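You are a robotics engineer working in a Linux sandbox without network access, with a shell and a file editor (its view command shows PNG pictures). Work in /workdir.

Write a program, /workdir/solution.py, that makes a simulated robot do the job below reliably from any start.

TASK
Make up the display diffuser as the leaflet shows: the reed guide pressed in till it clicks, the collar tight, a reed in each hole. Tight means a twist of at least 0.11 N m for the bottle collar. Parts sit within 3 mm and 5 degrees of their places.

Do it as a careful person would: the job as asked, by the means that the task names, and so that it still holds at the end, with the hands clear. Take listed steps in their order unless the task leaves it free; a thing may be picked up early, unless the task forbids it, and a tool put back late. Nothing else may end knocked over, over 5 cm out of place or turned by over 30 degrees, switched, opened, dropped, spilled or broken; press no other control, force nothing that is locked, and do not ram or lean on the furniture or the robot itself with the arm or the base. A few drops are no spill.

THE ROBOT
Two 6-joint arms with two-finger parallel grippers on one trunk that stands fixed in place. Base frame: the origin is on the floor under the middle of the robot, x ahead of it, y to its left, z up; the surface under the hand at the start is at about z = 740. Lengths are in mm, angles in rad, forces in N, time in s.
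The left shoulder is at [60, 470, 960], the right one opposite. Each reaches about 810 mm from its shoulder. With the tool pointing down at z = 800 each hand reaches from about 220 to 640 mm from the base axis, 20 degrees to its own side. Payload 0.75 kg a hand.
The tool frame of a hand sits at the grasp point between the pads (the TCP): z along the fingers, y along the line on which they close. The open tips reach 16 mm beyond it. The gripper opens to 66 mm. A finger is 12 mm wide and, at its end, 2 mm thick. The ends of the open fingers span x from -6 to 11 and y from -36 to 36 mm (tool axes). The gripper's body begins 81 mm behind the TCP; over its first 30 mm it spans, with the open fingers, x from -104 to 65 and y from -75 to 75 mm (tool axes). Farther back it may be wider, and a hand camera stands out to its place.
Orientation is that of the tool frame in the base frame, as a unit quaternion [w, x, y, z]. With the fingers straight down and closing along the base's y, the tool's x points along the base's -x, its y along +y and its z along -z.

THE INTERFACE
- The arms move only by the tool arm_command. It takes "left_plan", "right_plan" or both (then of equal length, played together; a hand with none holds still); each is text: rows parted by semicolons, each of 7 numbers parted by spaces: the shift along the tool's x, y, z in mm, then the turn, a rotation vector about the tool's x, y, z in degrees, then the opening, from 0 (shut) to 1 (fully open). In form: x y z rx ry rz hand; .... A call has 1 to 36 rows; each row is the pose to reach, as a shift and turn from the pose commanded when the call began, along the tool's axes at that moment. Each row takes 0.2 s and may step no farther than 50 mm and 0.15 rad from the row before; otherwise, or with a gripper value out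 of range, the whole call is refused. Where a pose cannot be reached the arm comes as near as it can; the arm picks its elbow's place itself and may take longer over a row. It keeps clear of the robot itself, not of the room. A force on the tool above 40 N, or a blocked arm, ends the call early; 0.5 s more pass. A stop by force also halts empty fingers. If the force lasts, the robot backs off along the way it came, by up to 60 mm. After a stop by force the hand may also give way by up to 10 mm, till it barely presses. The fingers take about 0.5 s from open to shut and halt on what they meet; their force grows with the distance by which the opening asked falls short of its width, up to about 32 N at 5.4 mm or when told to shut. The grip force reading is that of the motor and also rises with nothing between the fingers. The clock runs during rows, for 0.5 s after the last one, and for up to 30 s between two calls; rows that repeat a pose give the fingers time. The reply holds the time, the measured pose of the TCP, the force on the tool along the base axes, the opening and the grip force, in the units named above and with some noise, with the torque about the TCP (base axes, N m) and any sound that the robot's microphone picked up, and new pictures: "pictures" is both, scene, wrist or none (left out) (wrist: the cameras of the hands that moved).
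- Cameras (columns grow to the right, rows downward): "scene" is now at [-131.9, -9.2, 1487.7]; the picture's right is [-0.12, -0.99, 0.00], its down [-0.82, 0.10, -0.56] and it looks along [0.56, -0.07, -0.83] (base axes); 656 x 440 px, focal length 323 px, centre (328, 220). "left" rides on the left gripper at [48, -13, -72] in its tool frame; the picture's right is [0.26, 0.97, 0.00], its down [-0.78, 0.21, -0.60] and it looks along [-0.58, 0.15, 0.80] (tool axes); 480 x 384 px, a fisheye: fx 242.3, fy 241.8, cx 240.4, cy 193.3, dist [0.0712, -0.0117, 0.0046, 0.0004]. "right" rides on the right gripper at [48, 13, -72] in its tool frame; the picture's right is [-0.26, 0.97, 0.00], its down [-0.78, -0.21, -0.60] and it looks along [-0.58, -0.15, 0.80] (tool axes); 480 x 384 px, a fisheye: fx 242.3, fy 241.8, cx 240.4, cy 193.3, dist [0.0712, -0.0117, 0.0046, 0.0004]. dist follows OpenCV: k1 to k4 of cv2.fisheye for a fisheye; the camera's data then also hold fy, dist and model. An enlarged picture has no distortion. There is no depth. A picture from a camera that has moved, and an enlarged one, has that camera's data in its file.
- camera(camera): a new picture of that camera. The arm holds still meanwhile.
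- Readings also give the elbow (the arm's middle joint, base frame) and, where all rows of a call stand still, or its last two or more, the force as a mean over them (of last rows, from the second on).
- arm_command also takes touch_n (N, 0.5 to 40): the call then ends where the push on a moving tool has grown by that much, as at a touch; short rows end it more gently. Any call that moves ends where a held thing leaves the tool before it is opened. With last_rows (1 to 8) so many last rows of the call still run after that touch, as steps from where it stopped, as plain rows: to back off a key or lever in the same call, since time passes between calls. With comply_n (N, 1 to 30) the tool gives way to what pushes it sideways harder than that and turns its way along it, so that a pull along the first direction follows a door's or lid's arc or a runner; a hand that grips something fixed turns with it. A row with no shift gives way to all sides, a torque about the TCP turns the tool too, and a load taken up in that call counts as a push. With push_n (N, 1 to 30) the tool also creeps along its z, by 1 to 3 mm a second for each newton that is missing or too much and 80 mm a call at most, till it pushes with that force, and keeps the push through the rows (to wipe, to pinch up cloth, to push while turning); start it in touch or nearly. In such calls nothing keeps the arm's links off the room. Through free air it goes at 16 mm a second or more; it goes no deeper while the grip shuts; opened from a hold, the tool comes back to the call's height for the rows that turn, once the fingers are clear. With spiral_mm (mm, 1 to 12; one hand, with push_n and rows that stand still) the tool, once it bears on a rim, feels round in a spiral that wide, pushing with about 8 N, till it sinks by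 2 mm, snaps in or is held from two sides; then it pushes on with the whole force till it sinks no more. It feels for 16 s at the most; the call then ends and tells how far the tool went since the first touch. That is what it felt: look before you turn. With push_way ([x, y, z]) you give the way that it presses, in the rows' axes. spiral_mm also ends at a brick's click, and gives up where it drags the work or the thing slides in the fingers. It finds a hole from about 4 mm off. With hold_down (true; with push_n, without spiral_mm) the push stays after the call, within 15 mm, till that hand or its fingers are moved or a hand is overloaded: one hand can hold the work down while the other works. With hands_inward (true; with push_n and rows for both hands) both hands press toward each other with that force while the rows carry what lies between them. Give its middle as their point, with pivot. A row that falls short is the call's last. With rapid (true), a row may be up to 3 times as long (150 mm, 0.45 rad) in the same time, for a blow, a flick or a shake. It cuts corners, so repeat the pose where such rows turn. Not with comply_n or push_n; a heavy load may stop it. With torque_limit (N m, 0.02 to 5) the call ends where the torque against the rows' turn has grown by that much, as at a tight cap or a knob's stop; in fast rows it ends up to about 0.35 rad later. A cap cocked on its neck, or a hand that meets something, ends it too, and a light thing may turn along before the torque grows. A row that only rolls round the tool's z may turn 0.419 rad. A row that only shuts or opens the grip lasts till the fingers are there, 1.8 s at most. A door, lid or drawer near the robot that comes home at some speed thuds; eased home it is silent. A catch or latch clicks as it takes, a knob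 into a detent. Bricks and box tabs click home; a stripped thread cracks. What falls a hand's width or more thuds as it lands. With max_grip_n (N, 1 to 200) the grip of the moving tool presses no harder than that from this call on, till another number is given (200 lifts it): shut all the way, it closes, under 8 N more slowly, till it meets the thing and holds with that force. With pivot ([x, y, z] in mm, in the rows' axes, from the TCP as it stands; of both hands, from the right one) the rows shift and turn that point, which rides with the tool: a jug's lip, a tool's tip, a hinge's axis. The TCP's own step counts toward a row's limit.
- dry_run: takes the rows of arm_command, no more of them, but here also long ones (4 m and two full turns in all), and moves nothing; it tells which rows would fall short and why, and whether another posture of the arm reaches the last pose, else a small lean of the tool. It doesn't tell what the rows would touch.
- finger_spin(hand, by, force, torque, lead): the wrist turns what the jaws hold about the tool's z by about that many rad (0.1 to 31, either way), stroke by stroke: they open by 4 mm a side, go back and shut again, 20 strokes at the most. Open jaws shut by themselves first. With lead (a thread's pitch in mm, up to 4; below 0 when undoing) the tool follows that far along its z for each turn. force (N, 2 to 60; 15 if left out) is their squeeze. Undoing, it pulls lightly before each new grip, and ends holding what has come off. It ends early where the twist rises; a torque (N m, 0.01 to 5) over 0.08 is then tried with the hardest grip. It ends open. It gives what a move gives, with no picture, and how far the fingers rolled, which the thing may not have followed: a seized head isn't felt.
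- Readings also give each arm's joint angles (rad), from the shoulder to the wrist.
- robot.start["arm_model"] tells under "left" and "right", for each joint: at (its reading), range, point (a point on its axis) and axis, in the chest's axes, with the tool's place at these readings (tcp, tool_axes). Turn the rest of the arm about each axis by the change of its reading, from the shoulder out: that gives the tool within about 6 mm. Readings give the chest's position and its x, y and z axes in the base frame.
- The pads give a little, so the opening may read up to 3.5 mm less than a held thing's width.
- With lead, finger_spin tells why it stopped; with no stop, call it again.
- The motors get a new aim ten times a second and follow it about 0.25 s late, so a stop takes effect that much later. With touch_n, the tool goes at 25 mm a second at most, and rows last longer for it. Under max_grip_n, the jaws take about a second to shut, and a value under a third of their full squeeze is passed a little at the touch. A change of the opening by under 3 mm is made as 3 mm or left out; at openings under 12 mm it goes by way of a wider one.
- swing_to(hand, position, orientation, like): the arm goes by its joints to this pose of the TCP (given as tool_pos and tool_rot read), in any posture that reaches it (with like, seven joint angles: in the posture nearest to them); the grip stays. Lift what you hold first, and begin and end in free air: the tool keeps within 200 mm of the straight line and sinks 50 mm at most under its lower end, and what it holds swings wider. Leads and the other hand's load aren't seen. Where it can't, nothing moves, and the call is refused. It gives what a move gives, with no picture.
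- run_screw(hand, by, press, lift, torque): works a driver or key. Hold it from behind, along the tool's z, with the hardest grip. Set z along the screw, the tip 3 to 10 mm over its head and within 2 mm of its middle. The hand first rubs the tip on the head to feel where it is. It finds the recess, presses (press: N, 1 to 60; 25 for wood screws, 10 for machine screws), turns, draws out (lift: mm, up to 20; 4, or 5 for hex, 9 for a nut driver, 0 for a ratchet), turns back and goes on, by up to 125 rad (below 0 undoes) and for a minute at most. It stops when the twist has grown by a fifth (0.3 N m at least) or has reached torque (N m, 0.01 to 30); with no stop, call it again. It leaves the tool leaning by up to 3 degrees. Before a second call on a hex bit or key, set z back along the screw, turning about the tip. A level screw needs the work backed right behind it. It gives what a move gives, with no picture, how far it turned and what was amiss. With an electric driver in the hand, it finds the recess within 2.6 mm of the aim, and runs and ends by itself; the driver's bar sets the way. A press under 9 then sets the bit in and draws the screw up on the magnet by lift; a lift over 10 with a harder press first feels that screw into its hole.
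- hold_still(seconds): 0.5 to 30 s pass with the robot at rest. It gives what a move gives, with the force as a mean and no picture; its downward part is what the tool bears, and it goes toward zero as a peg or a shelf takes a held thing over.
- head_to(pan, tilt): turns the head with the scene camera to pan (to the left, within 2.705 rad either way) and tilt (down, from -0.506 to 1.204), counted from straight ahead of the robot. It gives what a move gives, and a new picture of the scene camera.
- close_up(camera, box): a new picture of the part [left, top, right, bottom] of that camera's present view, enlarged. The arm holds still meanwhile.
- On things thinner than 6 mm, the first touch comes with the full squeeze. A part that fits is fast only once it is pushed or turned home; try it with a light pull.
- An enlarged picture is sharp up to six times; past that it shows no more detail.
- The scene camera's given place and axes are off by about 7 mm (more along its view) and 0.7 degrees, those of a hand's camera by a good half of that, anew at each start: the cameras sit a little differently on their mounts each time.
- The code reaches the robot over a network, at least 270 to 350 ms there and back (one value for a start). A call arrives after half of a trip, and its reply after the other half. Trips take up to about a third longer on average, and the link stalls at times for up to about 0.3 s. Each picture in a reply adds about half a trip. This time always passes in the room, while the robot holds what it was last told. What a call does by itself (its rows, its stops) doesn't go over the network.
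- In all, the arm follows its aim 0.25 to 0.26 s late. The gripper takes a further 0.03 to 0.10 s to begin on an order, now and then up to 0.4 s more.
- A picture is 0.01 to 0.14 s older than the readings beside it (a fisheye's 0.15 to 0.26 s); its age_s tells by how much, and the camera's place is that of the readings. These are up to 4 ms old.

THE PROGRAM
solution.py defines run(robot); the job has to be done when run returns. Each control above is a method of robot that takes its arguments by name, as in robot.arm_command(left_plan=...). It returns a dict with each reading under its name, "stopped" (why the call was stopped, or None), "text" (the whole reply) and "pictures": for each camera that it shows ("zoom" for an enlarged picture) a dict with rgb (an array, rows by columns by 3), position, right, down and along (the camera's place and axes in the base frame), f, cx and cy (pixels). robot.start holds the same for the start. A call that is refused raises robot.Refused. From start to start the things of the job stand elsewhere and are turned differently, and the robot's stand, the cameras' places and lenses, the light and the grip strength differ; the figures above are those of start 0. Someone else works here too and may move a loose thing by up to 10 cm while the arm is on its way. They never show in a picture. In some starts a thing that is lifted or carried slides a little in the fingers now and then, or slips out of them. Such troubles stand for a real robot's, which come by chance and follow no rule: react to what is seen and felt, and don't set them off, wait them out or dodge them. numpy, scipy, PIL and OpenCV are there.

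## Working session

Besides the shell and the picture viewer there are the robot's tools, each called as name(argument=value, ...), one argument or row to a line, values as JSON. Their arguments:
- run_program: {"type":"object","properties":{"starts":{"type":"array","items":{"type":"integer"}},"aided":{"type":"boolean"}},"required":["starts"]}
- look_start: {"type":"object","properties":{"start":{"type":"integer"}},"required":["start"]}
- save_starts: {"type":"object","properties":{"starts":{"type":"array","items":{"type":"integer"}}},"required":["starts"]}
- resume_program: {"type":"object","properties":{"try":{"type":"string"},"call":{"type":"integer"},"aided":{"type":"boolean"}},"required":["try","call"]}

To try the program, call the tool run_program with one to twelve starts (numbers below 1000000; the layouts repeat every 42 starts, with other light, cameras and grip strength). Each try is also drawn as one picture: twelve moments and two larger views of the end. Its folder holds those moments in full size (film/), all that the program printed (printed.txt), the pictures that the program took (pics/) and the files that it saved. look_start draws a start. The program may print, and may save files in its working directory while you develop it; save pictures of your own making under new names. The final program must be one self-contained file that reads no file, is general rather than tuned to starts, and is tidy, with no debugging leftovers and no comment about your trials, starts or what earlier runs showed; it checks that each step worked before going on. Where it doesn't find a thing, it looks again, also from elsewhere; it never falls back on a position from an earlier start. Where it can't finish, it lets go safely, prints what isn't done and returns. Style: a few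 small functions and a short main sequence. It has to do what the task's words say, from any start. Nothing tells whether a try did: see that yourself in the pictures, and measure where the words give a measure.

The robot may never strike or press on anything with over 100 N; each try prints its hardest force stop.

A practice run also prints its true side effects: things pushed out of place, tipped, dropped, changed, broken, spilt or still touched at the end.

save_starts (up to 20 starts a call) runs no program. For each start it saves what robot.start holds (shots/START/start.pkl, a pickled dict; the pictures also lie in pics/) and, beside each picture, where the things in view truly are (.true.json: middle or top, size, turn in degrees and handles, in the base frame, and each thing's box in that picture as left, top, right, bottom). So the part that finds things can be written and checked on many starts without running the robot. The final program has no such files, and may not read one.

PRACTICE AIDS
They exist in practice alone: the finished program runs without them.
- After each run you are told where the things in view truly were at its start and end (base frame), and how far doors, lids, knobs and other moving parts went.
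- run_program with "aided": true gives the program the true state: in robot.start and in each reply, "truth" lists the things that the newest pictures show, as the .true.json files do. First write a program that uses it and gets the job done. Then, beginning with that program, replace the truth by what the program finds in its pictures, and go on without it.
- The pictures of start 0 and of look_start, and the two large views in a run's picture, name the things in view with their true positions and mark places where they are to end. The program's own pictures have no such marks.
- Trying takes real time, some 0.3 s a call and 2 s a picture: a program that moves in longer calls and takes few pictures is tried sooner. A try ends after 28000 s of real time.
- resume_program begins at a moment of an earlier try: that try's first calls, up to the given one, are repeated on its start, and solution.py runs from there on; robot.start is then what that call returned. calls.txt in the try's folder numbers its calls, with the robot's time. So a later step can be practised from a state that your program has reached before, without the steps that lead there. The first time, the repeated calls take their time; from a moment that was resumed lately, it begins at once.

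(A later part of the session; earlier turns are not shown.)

```bash
cd /workdir; ls; ls src dev runs | head -120; wc -l src/*.py; cat dev/mk.sh; cat dev/hook.py
```

```text
__pycache__
dev
pics
runs
shots
solution.py
src
src_old
start0
dev:
a1.py
a2.py
a3.py
a4.py
base.py
calls.py
e1.py
e10.py
e11.py
e12.py
e13.py
e14.py
e2.py
e3.py
e4.py
e5.py
e6.py
e7.py
e8.py
e9.py
hook.py
kin.py
lib.py
mk.sh
mont.py
seen.py
t1.py
t10.py
t11.py
t12.py
t13.py
t2.py
t20.py
t21.py
t22.py
t3.py
t30.py
t31.py
t32.py
t33.py
t34.py
t35.py
t36.py
t4.py
t5.py
t6.py
t7.py
t8.py
t9.py
util.py
vis.py

runs:
002_start0
003_start0
004_start0
004_start11
005_start0
005_start6
006_start0
007_start0
007_start9
008_start0
009_start0
010_start0
011_start0
012_start0
013_start0
014_start0
015_start0
016_start0
017_start0
018_start0
019_start0
020_start0
021_start0
022_start0
023_start0
024_start0
025_start10
025_start14
025_start5
025_start7
025_start8
025_start9
026_start0
026_start1
026_start11
026_start12
026_start13
026_start15
026_start16
026_start18
026_start2
026_start3
026_start4
026_start6

src:
p0_head.py
p1_view.py
p2_arm.py
p3_board.py
p4_parts.py
p5_bench.py
p6_plan.py
p7_hands.py
p8_job.py
  129 src/p0_head.py
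  194 src/p1_view.py
  291 src/p2_arm.py
   90 src/p3_board.py
  114 src/p4_parts.py
  159 src/p5_bench.py
  156 src/p6_plan.py
  252 src/p7_hands.py
  292 src/p8_job.py
 1677 total
#!/bin/bash
cd /workdir; f=""; for e in "$@"; do f="$f dev/$e.py"; done
cat src/p*.py dev/hook.py $f > solution.py; python3 -m py_compile solution.py

import pickle, time, io, os
np.set_printoptions(precision=2, suppress=True, linewidth=200)
class Recorder:
    def __init__(s, robot):
        s.r=robot; s.start=robot.start; s.Refused=robot.Refused; s.log=[('start',{},dict(robot.start))]; s.truth={}; s.t=0; s.n=0; s.reeds=[]; s.note(robot.start)
    def note(s,r):
        s.t=r.get('time',s.t)
        if r.get('truth'): s.lasttruth=r['truth']; s.reeds=[o for o in r['truth'] if o['name']=='diffuser reed']
        for o in r.get('truth') or []: s.truth[o['name']]=o
    def __getattr__(s,name):
        def f(**kw):
            r=getattr(s.r,name)(**kw); s.n+=1; s.log.append((name,kw,dict(r))); s.note(r); return r
        return f
    def mark(s,tag,**kw): s.log.append(('mark',{'tag':tag},kw))
    def save(s): pickle.dump(s.log,open('log.pkl','wb'))
    def keep(s,name,obj):
        G=globals()
        class P(pickle.Pickler):
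            def persistent_id(_,o):
                if o is s: return 'robot'
                if isinstance(o,(type,Shape)) :
                    for k,v in G.items():
                        if v is o and (isinstance(o,Shape) or o.__module__==G['__name__']): return k
            def reducer_override(_,o):
                if not isinstance(o,(type,Shape,Recorder,tuple)) and type(o).__module__==G['__name__'] and hasattr(o,'__dict__') and not callable(o): return (object.__new__,(type(o),),o.__dict__)
                return NotImplemented
        with open('state_%s.pkl'%name,'wb') as f: P(f).dump((s.n,s.truth,obj))
        print('KEPT',name,'at call',s.n,'t',s.t)
    def load(s,path):
        G=globals()
        class U(pickle.Unpickler):
            def persistent_load(_,k): return s if k=='robot' else G[k]
        s.n,s.truth,obj=U(open(path,'rb')).load(); return obj
```

```bash
cd /workdir; cat src/p0*.py src/p1*.py
```

```text
"""Make up the display diffuser: bottle, reed guide, collar, five reeds."""
import copy
from collections import namedtuple
from functools import lru_cache

import cv2
import numpy as np
from scipy.optimize import least_squares
from scipy.spatial import ConvexHull
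from scipy.spatial.transform import Rotation

UP = np.array([0.0, 0.0, 1.0])


class Failed(Exception):
    """The job cannot be finished."""


class Setback(Exception):
    """A try at a step has come to nothing."""


# ---------------------------------------------------------------- geometry

def unit(v):
    v = np.asarray(v, float)
    return v / (np.linalg.norm(v, axis=-1, keepdims=True) + 1e-12)


def length(v):
    return np.linalg.norm(v, axis=-1)


def turn(vector):
    return Rotation.from_rotvec(vector).as_matrix()


def turn_of(matrix):
    return Rotation.from_matrix(matrix).as_rotvec()


def turn_onto(a, b):
    """The least turn that takes direction a onto direction b."""
    return turn(unit(np.cross(a, b)) * angle(a, b))


def angle(a, b):
    return np.arccos(np.clip(np.sum(unit(a) * unit(b), -1), -1, 1))


def heading(azimuth):
    return np.stack([np.cos(azimuth), np.sin(azimuth), 0.0 * azimuth], -1)


def frame(axis):
    """A frame whose z is the given axis."""
    x = unit(np.cross([0.31, 0.93, 0.17], axis))
    return np.column_stack([x, np.cross(axis, x), axis])


def line(a, b, count):
    """Points and tangents along a straight edge."""
    a, b = np.array(a, float), np.array(b, float)
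    steps = (np.arange(count)[:, None] + 0.5) / count
    return a + steps * (b - a), np.tile(unit(b - a), (count, 1))


def circle(centre, radius, count):
    """Points and tangents round a level circle."""
    a = np.arange(count) * 2 * np.pi / count
    out = np.column_stack([np.cos(a), np.sin(a), 0 * a])
    return np.array(centre) + radius * out, np.cross(UP, out)


def joined(pieces):
    return tuple(np.concatenate(column) for column in zip(*pieces))


def facing(azimuth, pitch, roll=0.0):
    """The axes of a tool that leans by pitch from straight down toward azimuth."""
    return Rotation.from_euler('ZYZ', np.stack(np.broadcast_arrays(azimuth, np.pi - pitch, roll), -1)).as_matrix()


def bearing(v):
    return np.arctan2(v[..., 1], v[..., 0])


def grid(*ranges):
    """All combinations of the values, one column for each range."""
    return [column.ravel() for column in np.meshgrid(*ranges, indexing='ij')]


def box(xs, ys, zs):
    return np.column_stack(grid(xs, ys, zs)).astype(float)


class Body:
    """A thing of some shape at the place p with the axes R."""

    def __init__(self, shape, p, R=np.eye(3)):
        self.shape, self.p, self.R = shape, np.array(p, float), R

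    @property
    def axis(self):
        return self.R[:, 2]

    def at(self, points):
        return self.p + np.asarray(points) @ self.R.T

    def hull(self):
        return self.at(self.shape.corners)

    def distance(self, points):
        return self.shape.distance((points - self.p) @ self.R)

    def moved(self, shift):
        return Body(self.shape, self.p + shift, self.R)


class Block:
    """The shape of a box."""

    def __init__(self, xs, ys, zs):
        self.corners = box(xs, ys, zs)

    def distance(self, points):
        gaps = np.maximum(self.corners[0] - points, points - self.corners[-1])
        return np.maximum(np.maximum(gaps[..., 0], gaps[..., 1]), gaps[..., 2])


# ---------------------------------------------------------------- pictures

class View:
    """A picture with the place p and the axes R of its camera."""

    def __init__(self, picture):
        self.p = np.array(picture['position'], float)
        axes = np.column_stack([picture['right'], picture['down'], picture['along']])
        self.R = Rotation.from_matrix(axes).as_matrix()
        self.f = np.array([picture['f'], picture.get('fy', picture['f'])])
        self.c = np.array([picture['cx'], picture['cy']]) - 0.5
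        self.fisheye = np.r_[1, picture['dist']][::-1] if picture.get('model') == 'fisheye' else None
        self.rgb = picture['rgb']
        self.size = np.array(self.rgb.shape[1::-1])
        self.tone = cv2.GaussianBlur(np.sqrt(self.rgb.astype(np.float32) + 4), (0, 0), 0.7)
        self.hidden = np.zeros(self.rgb.shape[:2], np.uint8)

    def without_robot(self):
        """Leave out what is as dark as the robot."""
        bright = cv2.blur(self.rgb.max(2), (3, 3))
        self.hidden = cv2.dilate(np.uint8(bright < 0.24 * np.percentile(bright, 90)), np.ones((5, 5)))
        return self

    def without(self, solids):
        """The view with the outlines of these convex solids left out."""
        view = copy.copy(self)
        view.hidden = self.hidden.copy()
        for points in solids:
            points = points[(points - self.p) @ self.R[:, 2] > 8]
            if len(points):
                outline = cv2.convexHull(np.int32(np.clip(self.project(points), -9999, 9999)))
                cv2.fillConvexPoly(view.hidden, outline, 1)
                cv2.polylines(view.hidden, [outline], True, 1, 7)
        return view

    def in_warmth(self):
        """The view with edges only where warm colours meet cold ones."""
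        view = copy.copy(self)
        view.tone = np.dstack([5 * self.warmth()] * 3)
        return view

    def warmth(self):
        red, _, blue = cv2.split(cv2.GaussianBlur(self.rgb.astype(np.float32), (0, 0), 1))
        return (red - blue) / (red + blue + 40)

    def placed(self, p, R):
        view = copy.copy(self)
        view.p, view.R = p, R
        return view

    def project(self, points):
        c = (points - self.p) @ self.R
        if self.fisheye is None:
            return c[..., :2] / np.maximum(c[..., 2:], 1e-3) * self.f + self.c
        off = np.arctan2(length(c[..., :2]), c[..., 2])
        return unit(c[..., :2]) * (off * np.polyval(self.fisheye, off ** 2))[..., None] * self.f + self.c

    def ray(self, pixels):
        m = (np.asarray(pixels, float) - self.c) / self.f
        off = np.arctan(length(m))
        for _ in range(0 if self.fisheye is None else 8):
            off = length(m) / np.polyval(self.fisheye, off ** 2)
        return np.concatenate([unit(m) * np.sin(off)[..., None], np.cos(off)[..., None]], -1) @ self.R.T

    def on_level(self, pixels, z):
        rays = self.ray(pixels)
        return self.p + rays * ((z - self.p[2]) / rays[..., 2:])

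    def sample(self, image, pixels):
        flat = np.clip(pixels.reshape(-1, 2), -9, 9999).astype(np.float32)
        grid = np.resize(flat, (len(flat) // 512 + 1, 512, 2))
        values = cv2.remap(image, grid, None, cv2.INTER_LINEAR, borderMode=cv2.BORDER_REPLICATE)
        return values.reshape(-1, *image.shape[2:])[:len(flat)].reshape(*pixels.shape[:-1], *image.shape[2:])

    def shows(self, pixels):
        inside = np.all((pixels > 2) & (pixels < self.size - 3), -1)
        return inside & (self.sample(self.hidden, pixels) == 0)

    def normals(self, points, tangents):
        pixels = self.project(points)
        along = unit(self.project(points + 0.1 * tangents) - pixels)
        return pixels, along[..., ::-1] * [-1, 1]

    def nearest_edges(self, pixels, normals, reach):
        """How far along its normal the picture's edge lies from each pixel, and that edge's strength."""
        steps = np.arange(-reach - 1, reach + 1.01, 0.5)
        across = pixels[:, None] + steps[:, None] * normals[:, None]
        aside = normals[:, None, ::-1] * [1, -1]
        profile = sum(self.sample(self.tone, across + k * aside) for k in (-1, 0, 1)) / 3
        slope = length(profile[:, 2:] - profile[:, :-2])
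        before, here, after = slope[:, :-2], slope[:, 1:-1], slope[:, 2:]
        merit = np.minimum(here, 1 + 0.1 * here) * np.exp(-0.5 * (steps[2:-2] / reach) ** 2)
        merit *= (here >= before) & (here >= after)
        best = np.arange(len(pixels)), merit.argmax(1)
        bend = np.minimum(before[best] - 2 * here[best] + after[best], -1e-6)
        shift = steps[2:-2][best[1]] + 0.25 * (before[best] - after[best]) / bend
        return shift, here[best] * (merit[best] > 0)


def close_up(robot, camera, view, around, radius):
    """An enlarged picture of a ball round a point, from the camera whose whole picture is placed like view."""
    half = np.clip(view.f[0] * radius / length(around - view.p), 30, view.size[1] / 2 - 1) * np.array([1, 1])
    middle = np.clip(view.project(around), half, view.size - half)
    box = np.rint(np.r_[middle - half, middle + half]).astype(int).tolist()
    return View(robot.close_up(camera=camera, box=box)['pictures']['zoom'])


Fit = namedtuple('Fit', 'p R support count weight')


def fit_edges(views, edges, p, R, spread, reaches, faint=0.25):
    """Move a body from the pose (p, R) until its edges lie on those of the pictures.

    edges(eye) gives their points and tangents in the body's own frame; spread is how far off each
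    part of the pose may be, and reaches how many pixels away the edges are looked for, round by round.
    """
    spread, moved = np.array(spread, float), np.zeros(6)
    for reach in reaches:
        gaps, slopes, count = [], [], 0
        for view in views:
            points, tangents = edges((view.p - p) @ R)
            points = points @ R.T
            pixels, normals = view.normals(p + points, tangents @ R.T)
            shift, strength = view.nearest_edges(pixels, normals, reach)
            push = np.sum((view.project(p + points + 0.01 * np.eye(3)[:, None]) - pixels) * normals, -1).T / 0.01
            seen = view.shows(pixels)
            count += seen.sum()
            gaps.append(-shift[seen & (strength > faint)])
            slopes.append(np.hstack([push, np.cross(points, push)])[seen & (strength > faint)] * spread)
        gap, slope, step = np.concatenate(gaps), np.concatenate(slopes), np.zeros(6)
        for width in reach / np.array([2.0, 3, 3, 4, 5, 5]):
            trust = 4 / (1 + ((gap + slope @ step) / width) ** 2) ** 2
            weight = slope.T @ (trust[:, None] * slope) + np.eye(6)
            step = -np.linalg.solve(weight, slope.T @ (trust * gap) + moved)
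        moved += step
        p, R = p + (step * spread)[:3], turn((step * spread)[3:]) @ R
    support = np.sum(np.abs(gap + slope @ step) < 0.4 * reaches[-1]) / max(count, 1)
    return Fit(p, R, support, count, weight / np.outer(spread, spread))


class Match:
    """Tells how well the edges of a picture bear out a body near a point, with so many mm of slack."""

    def __init__(self, view, point, slack):
        self.view = view
        scale = view.f[0] / length(point - view.p)
        blur = max(0.12 * scale, 0.5)
        tone = cv2.GaussianBlur(view.tone, (0, 0), blur)
        dx, dy = (cv2.Sobel(tone, -1, *order) * np.hypot(blur, 1) / 8 for order in ((1, 0), (0, 1)))
        xx, xy, yy = ((a * b).sum(2) for a, b in ((dx, dx), (dx, dy), (dy, dy)))
        self.maps = []
        for c, s in heading(np.arange(12) * np.pi / 12)[:, :2].tolist():
            across = np.abs(c * c * xx + 2 * c * s * xy + s * s * yy)
            strength = np.maximum(np.sqrt(across) - 2 * np.sqrt(np.abs(xx + yy - across)), 0)
            merit = strength / (strength + 0.15)
            spread = cv2.dilate(merit, cv2.getStructuringElement(cv2.MORPH_ELLIPSE, (2 * int(slack * scale) + 1,) * 2))
            near = cv2.blur(spread, (int(8 * scale) | 1,) * 2)
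            self.maps.append(np.pad((spread - 0.5 * near - 0.2) * (view.hidden == 0), 1))
        self.maps = np.array(self.maps)

    def merits(self, body, shifts):
        """The merit of the body at each of these shifts."""
        points, tangents = body.shape.edges((self.view.p - body.p) @ body.R)
        pixels, normals = self.view.normals(body.at(points), tangents @ body.R.T)
        push = self.view.project(body.at(points) + np.eye(3)[:, None]) - pixels
        x, y = (np.clip(pixels[:, k] + shifts @ push[..., k] + 1.5, 0, self.view.size[k] + 1).astype(int) for k in (0, 1))
        return self.maps[np.rint(bearing(normals) * 12 / np.pi).astype(int) % 12, y, x].sum(1) / np.sqrt(len(points))


def search(views, bodies, shifts, slack, spread, tries):
    """Try these poses of a body with these shifts, fit the most promising to the pictures, and give the best."""
    rough, fine = ([Match(view, bodies[0].p, mm) for view in views] for mm in (slack, 0.3))
    merits = np.array([sum(match.merits(body, shifts) for match in rough) for body in bodies])
    reach = max(3, 1.3 * slack * max(view.f[0] / length(bodies[0].p - view.p) for view in views))
    promise, axes, found = merits.max(1), np.array([body.axis for body in bodies]), []
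    for _ in range(min(tries, len(bodies))):
        k = promise.argmax()
        promise -= 0.6 * (angle(axes, axes[k]) < 0.5)
        promise[k], body = -np.inf, bodies[k]
        fit = fit_edges(views, body.shape.edges, body.p + shifts[merits[k].argmax()], body.R, spread, np.geomspace(reach, 2, 5))
        body = Body(body.shape, fit.p, fit.R)
        body.merit = sum(match.merits(body, np.zeros((1, 3)))[0] for match in fine)
        body.support, body.count = fit.support, fit.count
        found.append(body)
    return max(found, key=lambda body: body.merit)


def search_near(views, body, far, tilt):
    """Find a body again, within so many mm and rad of where it is thought to be."""
    steps, leans = np.arange(-far, far + 0.1), (0, -1, 1) if tilt else 0
    bodies = [Body(body.shape, body.p, turn(tilt * body.R @ lean) @ body.R) for lean in box(leans, leans, 0)]
    shifts = box(steps, steps, steps if len(views) > 1 else 0.6 * steps[::far]) @ frame(unit(body.p - views[-1].p)).T
    return search(views, bodies, shifts, 0.8, [2, 2, 2] + [0.001 + 0.6 * tilt] * 3, 5)
```

```bash
cd /workdir; cat src/p2*.py src/p3*.py
```

```text
# ---------------------------------------------------------------- arms

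UPPER_ARM, FOREARM, HAND = np.array([59.5, 0, 300]), 300.0, 199.75
LOWEST = np.array([-3.05, -1.81, 0.45, -3.05, -1.83, -3.05])
HIGHEST = np.array([3.05, 1.22, 3.10, 3.05, 2.19, 3.05])
JAWS = 66.0


def forward(q):
    """The TCP from the shoulder, and the tool's axes, for one or many sets of joint angles."""
    upper = Rotation.from_euler('ZY', q[..., :2])
    fore = Rotation.from_euler('ZY', np.stack([q[..., 0], q[..., 1] + q[..., 2]], -1))
    R = (fore * Rotation.from_euler('ZYZ', q[..., 3:])).as_matrix()
    return upper.apply(UPPER_ARM) + fore.apply(FOREARM * UP) + HAND * R[..., 2], R


def inverse(p, R, near):
    """Joint angles for one or many tool poses, with the wrist posture nearest to near."""
    wrist = p - HAND * R[..., 2]
    a, b, crook = length(UPPER_ARM), FOREARM, angle(UPPER_ARM, UP)
    bend = np.arccos(np.clip((length(wrist) ** 2 - a * a - b * b) / (2 * a * b), -1, 1))
    waist = np.arctan2(wrist[..., 1], wrist[..., 0])
    shoulder = angle(wrist, UP) - crook - np.arctan2(b * np.sin(bend), a + b * np.cos(bend))
    fore = Rotation.from_euler('ZY', np.stack([waist, shoulder + bend + crook], -1)).as_matrix()
    M = np.swapaxes(fore, -1, -2) @ R
    one, other = (np.stack([waist, shoulder, bend + crook, np.arctan2(s * M[..., 1, 2], s * M[..., 0, 2]),
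                            s * np.arccos(np.clip(M[..., 2, 2], -1, 1)),
                            np.arctan2(s * M[..., 2, 1], -s * M[..., 2, 0])], -1) for s in (1, -1))
    return np.where(np.abs(one - near)[..., 3:4] <= np.abs(other - near)[..., 3:4], one, other)


def gravity_levers(q):
    """How hard gravity bears on each joint, from -1 to 1."""
    fore = q[..., 1] + q[..., 2]
    roll, pitch = q[..., 3], q[..., 4]
    return np.stack([0 * fore, (np.sin(q[..., 1] + 0.2) + np.sin(fore)) / 2, np.sin(fore),
                     -np.sin(fore) * np.sin(roll) * np.sin(pitch),
                     np.sin(fore) * np.cos(pitch) + np.cos(fore) * np.cos(roll) * np.sin(pitch), 0 * fore], -1)


def hand_solids(opening):
    """The hand as convex solids in the tool's frame, the two fingers first."""
    slices = [(16.5, -2, 8, 0, 2), (-30, -19, 22, 4, 22), (-50, -27, 28, 6, 27), (-72, -21, 21, 6, 27)]
    finger = np.vstack([box((back, front), (inner, outer), z) for z, back, front, inner, outer in slices])
    finger[:, 1] += opening / 2
    bracket = np.vstack([box(x, (-27, 27), z) for x, z in ((-40, -135), (-40, -110), (-104, -90), (-117, -113), (-70, -139))])
    return [finger, finger * [1, -1, 1], bracket, box((-21, 28), (-77, 77), (-101, -71)),
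            box((20, 64), (-25, 25), (-97, -72)), box((-40, 37), (-37, 37), (-235, -100))]


@lru_cache
def hand_points(opening):
    """Points along all edges of the hand."""
    points = [np.linspace(solid[a], solid[b], int(length(solid[a] - solid[b]) / 16) + 2) for solid in hand_solids(opening)
              for corners in ConvexHull(solid).simplices for a, b in zip(corners, np.roll(corners, 1))]
    return np.unique(np.vstack(points).round(2), axis=0)


class Arm:
    """One arm. Its joints stick, and read a little wrong; both are made up for here."""

    SPREAD = np.r_[[0.04] * 6, [0.01] * 6, [15.0, 15.0, 3.0], [5.0] * 3, [0.008] * 3]
    PLAY = np.array([3.8, 9.5, 7.0, 1.5, 1.5, 5.0]) * 1e-3
    SAG = np.array([0, -23.0, -9.7, -12.0, -7.0, 0]) * 1e-3
    STIFFNESS = np.array([43, 265, 227, 78, 37, 10.4])

    def __init__(self, robot, name):
        self.robot, self.name = robot, name
        self.side = 1 if name == 'left' else -1
        self.signs = np.array([-self.side, 1, 1, -self.side, 1, -self.side])
        model = robot.start['arm_model'][name]
        self.shoulder = np.add(model['point'][1], np.round(robot.start['chest position']))
        self.errors = np.zeros(len(self.SPREAD))
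        self.sightings, self.heard = [], ''
        self.opening, self.held, self.load, self.parked = JAWS, None, 0.0, False
        self.read(robot.start)
        self.aim = self.q.copy()
        p, R = forward(self.q)
        view = View(robot.start['pictures'][name])
        self.mount, self.lens = (R.T @ (view.p - self.shoulder - p), R.T @ view.R), view

    def read(self, reply):
        self.reply = reply
        w, x, y, z = reply[self.name + '_tool_rot']
        self.q = np.delete(reply[self.name + '_joint angles'], 2) * self.signs
        self.refine(np.array(reply[self.name + '_tool_pos']), Rotation.from_quat([x, y, z, w]).as_matrix(), 2e-3)
        self.width = reply[self.name + '_gripper_width']
        self.force, self.torque = np.array(reply[self.name + '_contact_force']), np.array(reply[self.name + '_wrist_torque'])
        self.heard += reply['text'].partition('heard:')[2].partition('\n')[0]
        return reply

    def check_hold(self):
        if self.held and self.width < 0.7 * self.held.shape.radius:
            part, self.held, self.load = self.carried(), None, 0.0
            raise Setback('the %s has slipped out of the fingers' % part.shape.name)

    def carried(self):
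        p, R = self.pose()
        return Body(self.held.shape, p + R @ self.held.p, R @ self.held.R)

    def carry(self, part):
        p, R = self.pose()
        self.held, self.load = Body(part.shape, (part.p - p) @ R, R.T @ part.R), part.shape.weight

    def refine(self, p, R, blur):
        """Sharpen the rounded joint readings with the tool's read pose."""
        places, axes = forward(self.q + np.vstack([np.zeros(6), 1e-4 * np.eye(6)]))
        gaps = np.hstack([(places + self.shoulder - p) / 0.1, turn_of(axes @ R.T) / blur])
        slopes = (gaps[1:] - gaps[0]).T / 1e-4
        self.q = self.q - np.linalg.solve(slopes.T @ slopes + np.eye(6) / 1e-6, slopes.T @ gaps[0])

    def pose(self, q=None, errors=None):
        """The true pose of the tool."""
        q, e = self.q if q is None else q, self.errors if errors is None else errors
        p, R = forward(q + e[:6] + e[6:12] * gravity_levers(q))
        return p + self.shoulder + e[12:15], R

    def joints(self, p, R, near=np.zeros(6)):
        """The joint readings at which the tool truly has this pose."""
        e = self.errors
        q = inverse(p - self.shoulder - e[12:15], R, near) - e[:6]
        return q - e[6:12] * gravity_levers(q)

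    def camera_pose(self, q=None, errors=None):
        e = self.errors if errors is None else errors
        p, R = self.pose(q, e)
        return p + R @ (self.mount[0] + e[15:18]), R @ turn(e[18:21]) @ self.mount[1]

    def solids(self):
        p, R = self.pose()
        elbow, wrist = np.array(self.reply[self.name + '_elbow']), p - HAND * R[:, 2]
        joint = box((-40, 40), (-40, 40), (-40, 40))
        return [p + solid @ R.T for solid in hand_solids(self.width)] + [np.vstack([elbow + joint, wrist + joint])]

    def command(self, path, **options):
        """Aim the motors at these joint angles, one after the other; true if nothing stopped the arm."""
        p, R = forward(self.aim)
        places, axes = forward(np.array(path))
        rows = np.hstack([(places - p) @ R, np.degrees(turn_of(R.T @ axes))])
        plan = ';'.join(' '.join('%.3f' % v for v in [*row, self.opening / JAWS]) for row in rows)
        reply = self.read(self.robot.arm_command(**{self.name + '_plan': plan}, **options))
        free = not reply['stopped'] and 'out of reach' not in reply['text']
        self.aim, self.parked = np.array(path[-1]) if free else self.q + self.sag(self.q), False
        if self.held and not free:
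            self.rest(1.0)
        self.check_hold()
        return free

    def follow(self, path, step=40.0, **options):
        """Like command, with as many rows put in between as the robot needs."""
        rows = [self.aim]
        for aim in path:
            gap = aim - rows[-1]
            count = int(max(np.abs(gap) @ [650, 650, 450, 200, 200, 0] / step, np.abs(gap).sum() / 0.14)) + 1
            rows += list(rows[-1] + gap * np.arange(1, count + 1)[:, None] / count)
        return all(self.command(rows[i:i + 20], **options) for i in range(1, len(rows), 20))

    def levers(self, q, tip=np.zeros(3)):
        """How far, in metres, a point that rides with the tool rises for each joint's turn."""
        places, axes = forward(q + np.vstack([np.zeros(6), 1e-4 * np.eye(6)]))
        heights = (places + axes @ tip)[:, 2]
        return (heights[1:] - heights[0]) / 0.1

    def sag(self, q):
        """What the aim has to be ahead of the joints to bear the arm and its load."""
        return self.SAG * gravity_levers(q) + self.load * self.levers(q) / self.STIFFNESS

    def aims(self, path):
        """The aims that take the sagging, sticking joints along a path."""
        return [goal + self.sag(goal) + self.PLAY * np.clip((goal - since) / 0.002, -1, 1)
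                for since, goal in zip([self.q, *path], path)]

    def swing(self, goal):
        """Go through free air, joint by joint."""
        aim = np.clip(self.aims([goal])[0], LOWEST - [0, 0, 0.1, 0, 0, 0], HIGHEST)
        p, R = forward(aim)
        x, y, z, w = Rotation.from_matrix(R).as_quat().tolist()
        try:
            self.read(self.robot.swing_to(hand=self.name, position=(p + self.shoulder).tolist(), orientation=[w, x, y, z],
                                          like=np.insert(aim * self.signs, 2, 0).tolist()))
            self.aim = aim
        except self.robot.Refused:
            self.follow([aim])

    def straight(self, p, R, step=15.0):
        """The joint angles along a straight way to a pose."""
        start, axes = self.pose()
        swivel = turn_of(R @ axes.T)
        count = int(max(length(p - start) / step, length(swivel) / 0.08)) + 1
        path = [self.q]
        for share in np.arange(1, count + 1) / count:
            path.append(self.joints(start + share * (p - start), turn(share * swivel) @ axes, path[-1]))
        return path[1:]

    def glide(self, p, R, step=15.0, **options):
        return self.follow(self.aims(self.straight(p, R, step)), **options)

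    def off(self, p, R, tip=np.zeros(3)):
        """How far a point that rides with the tool is from where this pose has it."""
        here, axes = self.pose()
        return here - p + (axes - R) @ tip

    def poise(self, p, R, tip=np.zeros(3), way=-UP, within=0.5):
        """Come to a pose along the given way, again and again till it is met, with every joint ready to go on."""
        self.goal = goal = self.joints(p, R, self.q)
        run_up = goal - self.joints(p - 5 * way, R, goal)
        play = self.PLAY * np.where(run_up > 0, 1, -1)
        aim = goal + self.sag(goal) + play
        for attempt in range(10):
            back = aim - run_up - 2.5 * play
            if not self.follow([back, back, (back + aim) / 2, aim, aim, aim - 0.8 * play * (np.abs(run_up) < 1e-3)]):
                return
            miss = self.off(p, R, tip)
            if max(length(np.cross(miss, way)), abs(miss @ way) / 3) < within * (1 + attempt / 8):
                return
            aim = aim + (goal - self.q) * max(0.9 - 0.2 * attempt, 0.4)

    def advance(self, shift, step=3.0):
        """Move on in a straight line from the pose last come to."""
        p, R = self.pose(self.goal)
        count = int(length(shift) / step - 0.01) + 1
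        path = [self.joints(p + shift * k / count, R, self.goal) for k in range(count + 1)]
        self.goal = path[-1]
        return self.follow([self.aim + q - path[0] for q in path[1:]])

    def feel(self, shift, lag=3.0, step=1.5):
        """Move on in short steps, till the tool falls behind; true if it went all the way."""
        start, way, behind = self.pose()[0], unit(shift), [0.0]
        for k in range(1, int(length(shift) / step) + 12):
            if not self.advance(step * way):
                return False
            gone = (self.pose()[0] - start) @ way
            behind.append(k * step - gone)
            if gone > length(shift) - step / 2 or behind[-1] > min(behind[-5:]) + lag:
                break
        return gone > length(shift) - step / 2

    def bear(self, newtons, over, tip=np.zeros(3)):
        """Press down harder by so much, and keep the tip over its place."""
        aim = self.aim - newtons * self.levers(self.q, tip) / self.STIFFNESS
        p, R = forward(aim)
        here, axes = self.pose()
        return self.follow([inverse(p + 0.6 * (over - here - axes @ tip) * [1, 1, 0], R, aim)])

    def ease(self):
        """Stop pressing."""
        self.follow([(self.aim + self.q + self.sag(self.q)) / 2, self.q + self.sag(self.q)])

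    def rest(self, seconds=0.5):
        self.read(self.robot.hold_still(seconds=seconds))
        self.check_hold()

    def grip(self, opening):
        if opening != self.opening:
            self.opening, self.held, self.load = opening, None, 0.0
            self.command([self.aim] * 2)

    def picture(self, around=None, radius=None):
        """A picture from the hand's camera: the whole, or a close-up of a ball round a point."""
        self.rest()
        if around is None:
            view = View(self.robot.camera(camera=self.name)['pictures'][self.name])
        else:
            view = close_up(self.robot, self.name, self.lens.placed(*self.camera_pose()), around, radius)
        R = view.R @ self.mount[1].T
        self.refine(view.p - R @ self.mount[0], R, 3e-4)
        return view.placed(*self.camera_pose())

    def look(self, board):
        """Take a picture, and learn from the board in it where the hand truly is."""
        view = self.picture().without_robot()
        view.R = board.rough_axes(view, 0.11)
        fit = board.place_camera([view], (5, 4, 3))
        if fit.support > 0.6 and fit.count > 110:
            self.sightings.append((self.q, fit.p, fit.R, np.linalg.inv(fit.weight)))
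            self.learn()

    def learn(self):
        """Fit the arm's errors to all sightings of the board, trusting those from near this posture most."""
        q, p, R, scatter = map(np.array, zip(*self.sightings))
        slack = 0.1 + 0.5 * np.minimum(length(q - self.q), 1)
        floor = slack[:, None, None] ** 2 * np.diag([1, 1, 1, 2e-5, 2e-5, 2e-5])
        whiten = np.linalg.inv(np.linalg.cholesky(scatter + floor))

        def gaps(x):
            places, axes = self.camera_pose(q, x * self.SPREAD)
            gap = np.hstack([places - p, turn_of(axes @ np.swapaxes(R, 1, 2))])
            return np.r_[np.einsum('nij,nj->ni', whiten, gap).ravel(), x]

        self.errors = least_squares(gaps, self.errors / self.SPREAD, loss='soft_l1', f_scale=2).x * self.SPREAD

# ---------------------------------------------------------------- the board

TABLE, FELT, PLINTH_TOP = 740.0, 749.0, 773.0
FELT_HALF, PLINTH_HALF, PLINTH_AT = np.array([90.2, 305.5]), np.array([45.0, 60.0]), np.array([10.0, 20.0])
RECESS_RADIUS, RECESS_FLOOR = 28.9, 756.0


class Board:
    """The parts board with the plinth on it: the yardstick for every camera and arm."""

    def __init__(self, centre, yaw):
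        self.centre, self.R = np.r_[centre, 0], turn(yaw * UP)
        self.seat = self.at(*PLINTH_AT, RECESS_FLOOR)

    def at(self, x, y, z):
        return self.centre + self.R @ [x, y, z]

    def corners(self, middle, half, z):
        return [self.at(*(middle + half * signs), z) for signs in ((-1, -1), (1, -1), (1, 1), (-1, 1))]

    def outline(self, eye):
        """The edges between felt and wood, each with the wood on its left."""
        felt, top = self.corners(0, FELT_HALF, FELT), self.corners(PLINTH_AT, PLINTH_HALF, PLINTH_TOP)
        pieces = [line(felt[i], felt[i - 1], (80, 24)[i % 2]) for i in range(4)]
        for a, b in zip(np.roll(top, 1, 0), top):
            drop = (PLINTH_TOP - FELT) * UP * (np.cross(b - a, UP) @ (eye - a) > 0)
            pieces.append(line(a - drop, b - drop, 24))
        return joined(pieces)

    def rough_axes(self, view, span):
        """The camera's axes, turned by up to span, that put wood and felt on their sides of the outline."""
        points, tangents = self.outline(view.p)
        warm = np.pad(np.where(view.hidden, np.nan, view.warmth()), 1, constant_values=np.nan)
        sweep = np.arange(-span, span, 2.5 / view.f[0])
        turns = np.stack(np.meshgrid(sweep, sweep, np.arange(-span, span + 0.01, span / 2)), -1).reshape(-1, 3) @ view.R.T
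        on, beside = (view.project((p - view.p) @ turn(turns) + view.p) for p in (points, points + np.cross(UP, tangents)))
        wood, felt = (np.clip(np.rint(on + k * unit(beside - on)).astype(int) + 1, 0, view.size + 1) for k in (3, -3))
        step = warm[wood[..., 1], wood[..., 0]] - warm[felt[..., 1], felt[..., 0]]
        return turn(turns[np.nansum(np.clip(step, -0.15, 0.15), 1).argmax()]) @ view.R

    def place_camera(self, views, reaches):
        """The pose at which the camera of these views sees the board as they do."""
        eye = views[0].p
        points, tangents = joined([self.outline(eye), circle(self.at(*PLINTH_AT, PLINTH_TOP), RECESS_RADIUS, 48)])
        fit = Fit(eye, np.eye(3), 0, 0, None)
        for shown, rounds in (([view.in_warmth() for view in views], reaches), (views, (2, 2))):
            fit = fit_edges(shown, lambda _: (points - eye, tangents), fit.p, fit.R, [10] * 3 + [0.05] * 3, rounds)
        return fit._replace(p=eye + (eye - fit.p) @ fit.R, R=fit.R.T @ views[0].R)


def find_board(view):
    """Match the board's pattern of felt and wood to a map of the table top."""
    cell = 4.0
    x, y = np.meshgrid(np.arange(50, 850, cell), np.arange(-750, 750, cell), indexing='ij')
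    pixels = view.project(np.stack([x, y, 0 * x + FELT], -1))
    warm, seen = view.sample(view.warmth(), pixels), view.shows(pixels)
    warm = np.clip(warm - np.percentile(warm[seen], 60) + 0.08, -0.08, 0.08) * seen
    near = np.stack(np.meshgrid(np.arange(-50, 51), np.arange(-90, 91), indexing='ij'), -1) * cell
    best = []
    for yaw in np.radians(np.arange(-20, 21, 2)):
        local = near @ turn(yaw * UP)[:2, :2]
        past = np.max(np.abs(local) - FELT_HALF, -1)
        pattern = np.sign(past) * (np.abs(past) < 16) + 0.3 * np.all(np.abs(local - PLINTH_AT) < PLINTH_HALF, -1)
        match = cv2.filter2D(warm.astype(np.float32), -1, pattern, borderType=cv2.BORDER_CONSTANT)
        best.append((match.max(), x.flat[match.argmax()], y.flat[match.argmax()], yaw))
    _, *centre, yaw = max(best)
    return Board(centre, yaw)


class Scene:
    """The camera on the head, placed by the board."""

    def __init__(self, robot):
        self.robot = robot
        self.view = View(robot.camera(camera='scene')['pictures']['scene']).without_robot()
        self.board = find_board(self.view)
        self.view.R = self.board.rough_axes(self.view, 0.02)
        views = [self.picture(self.board.at(0, y, FELT), 120) for y in (-220, 0, 220)]
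        fit = self.board.place_camera(views, (12, 8, 5, 4, 3))
        if fit.support < 0.6:
            raise Failed('the parts board is not to be seen')
        self.view = self.view.placed(fit.p, fit.R)

    def picture(self, around=None, radius=None):
        if around is None:
            view = View(self.robot.camera(camera='scene')['pictures']['scene'])
        else:
            view = close_up(self.robot, 'scene', self.view, around, radius)
        return view.placed(self.view.p, self.view.R)
```

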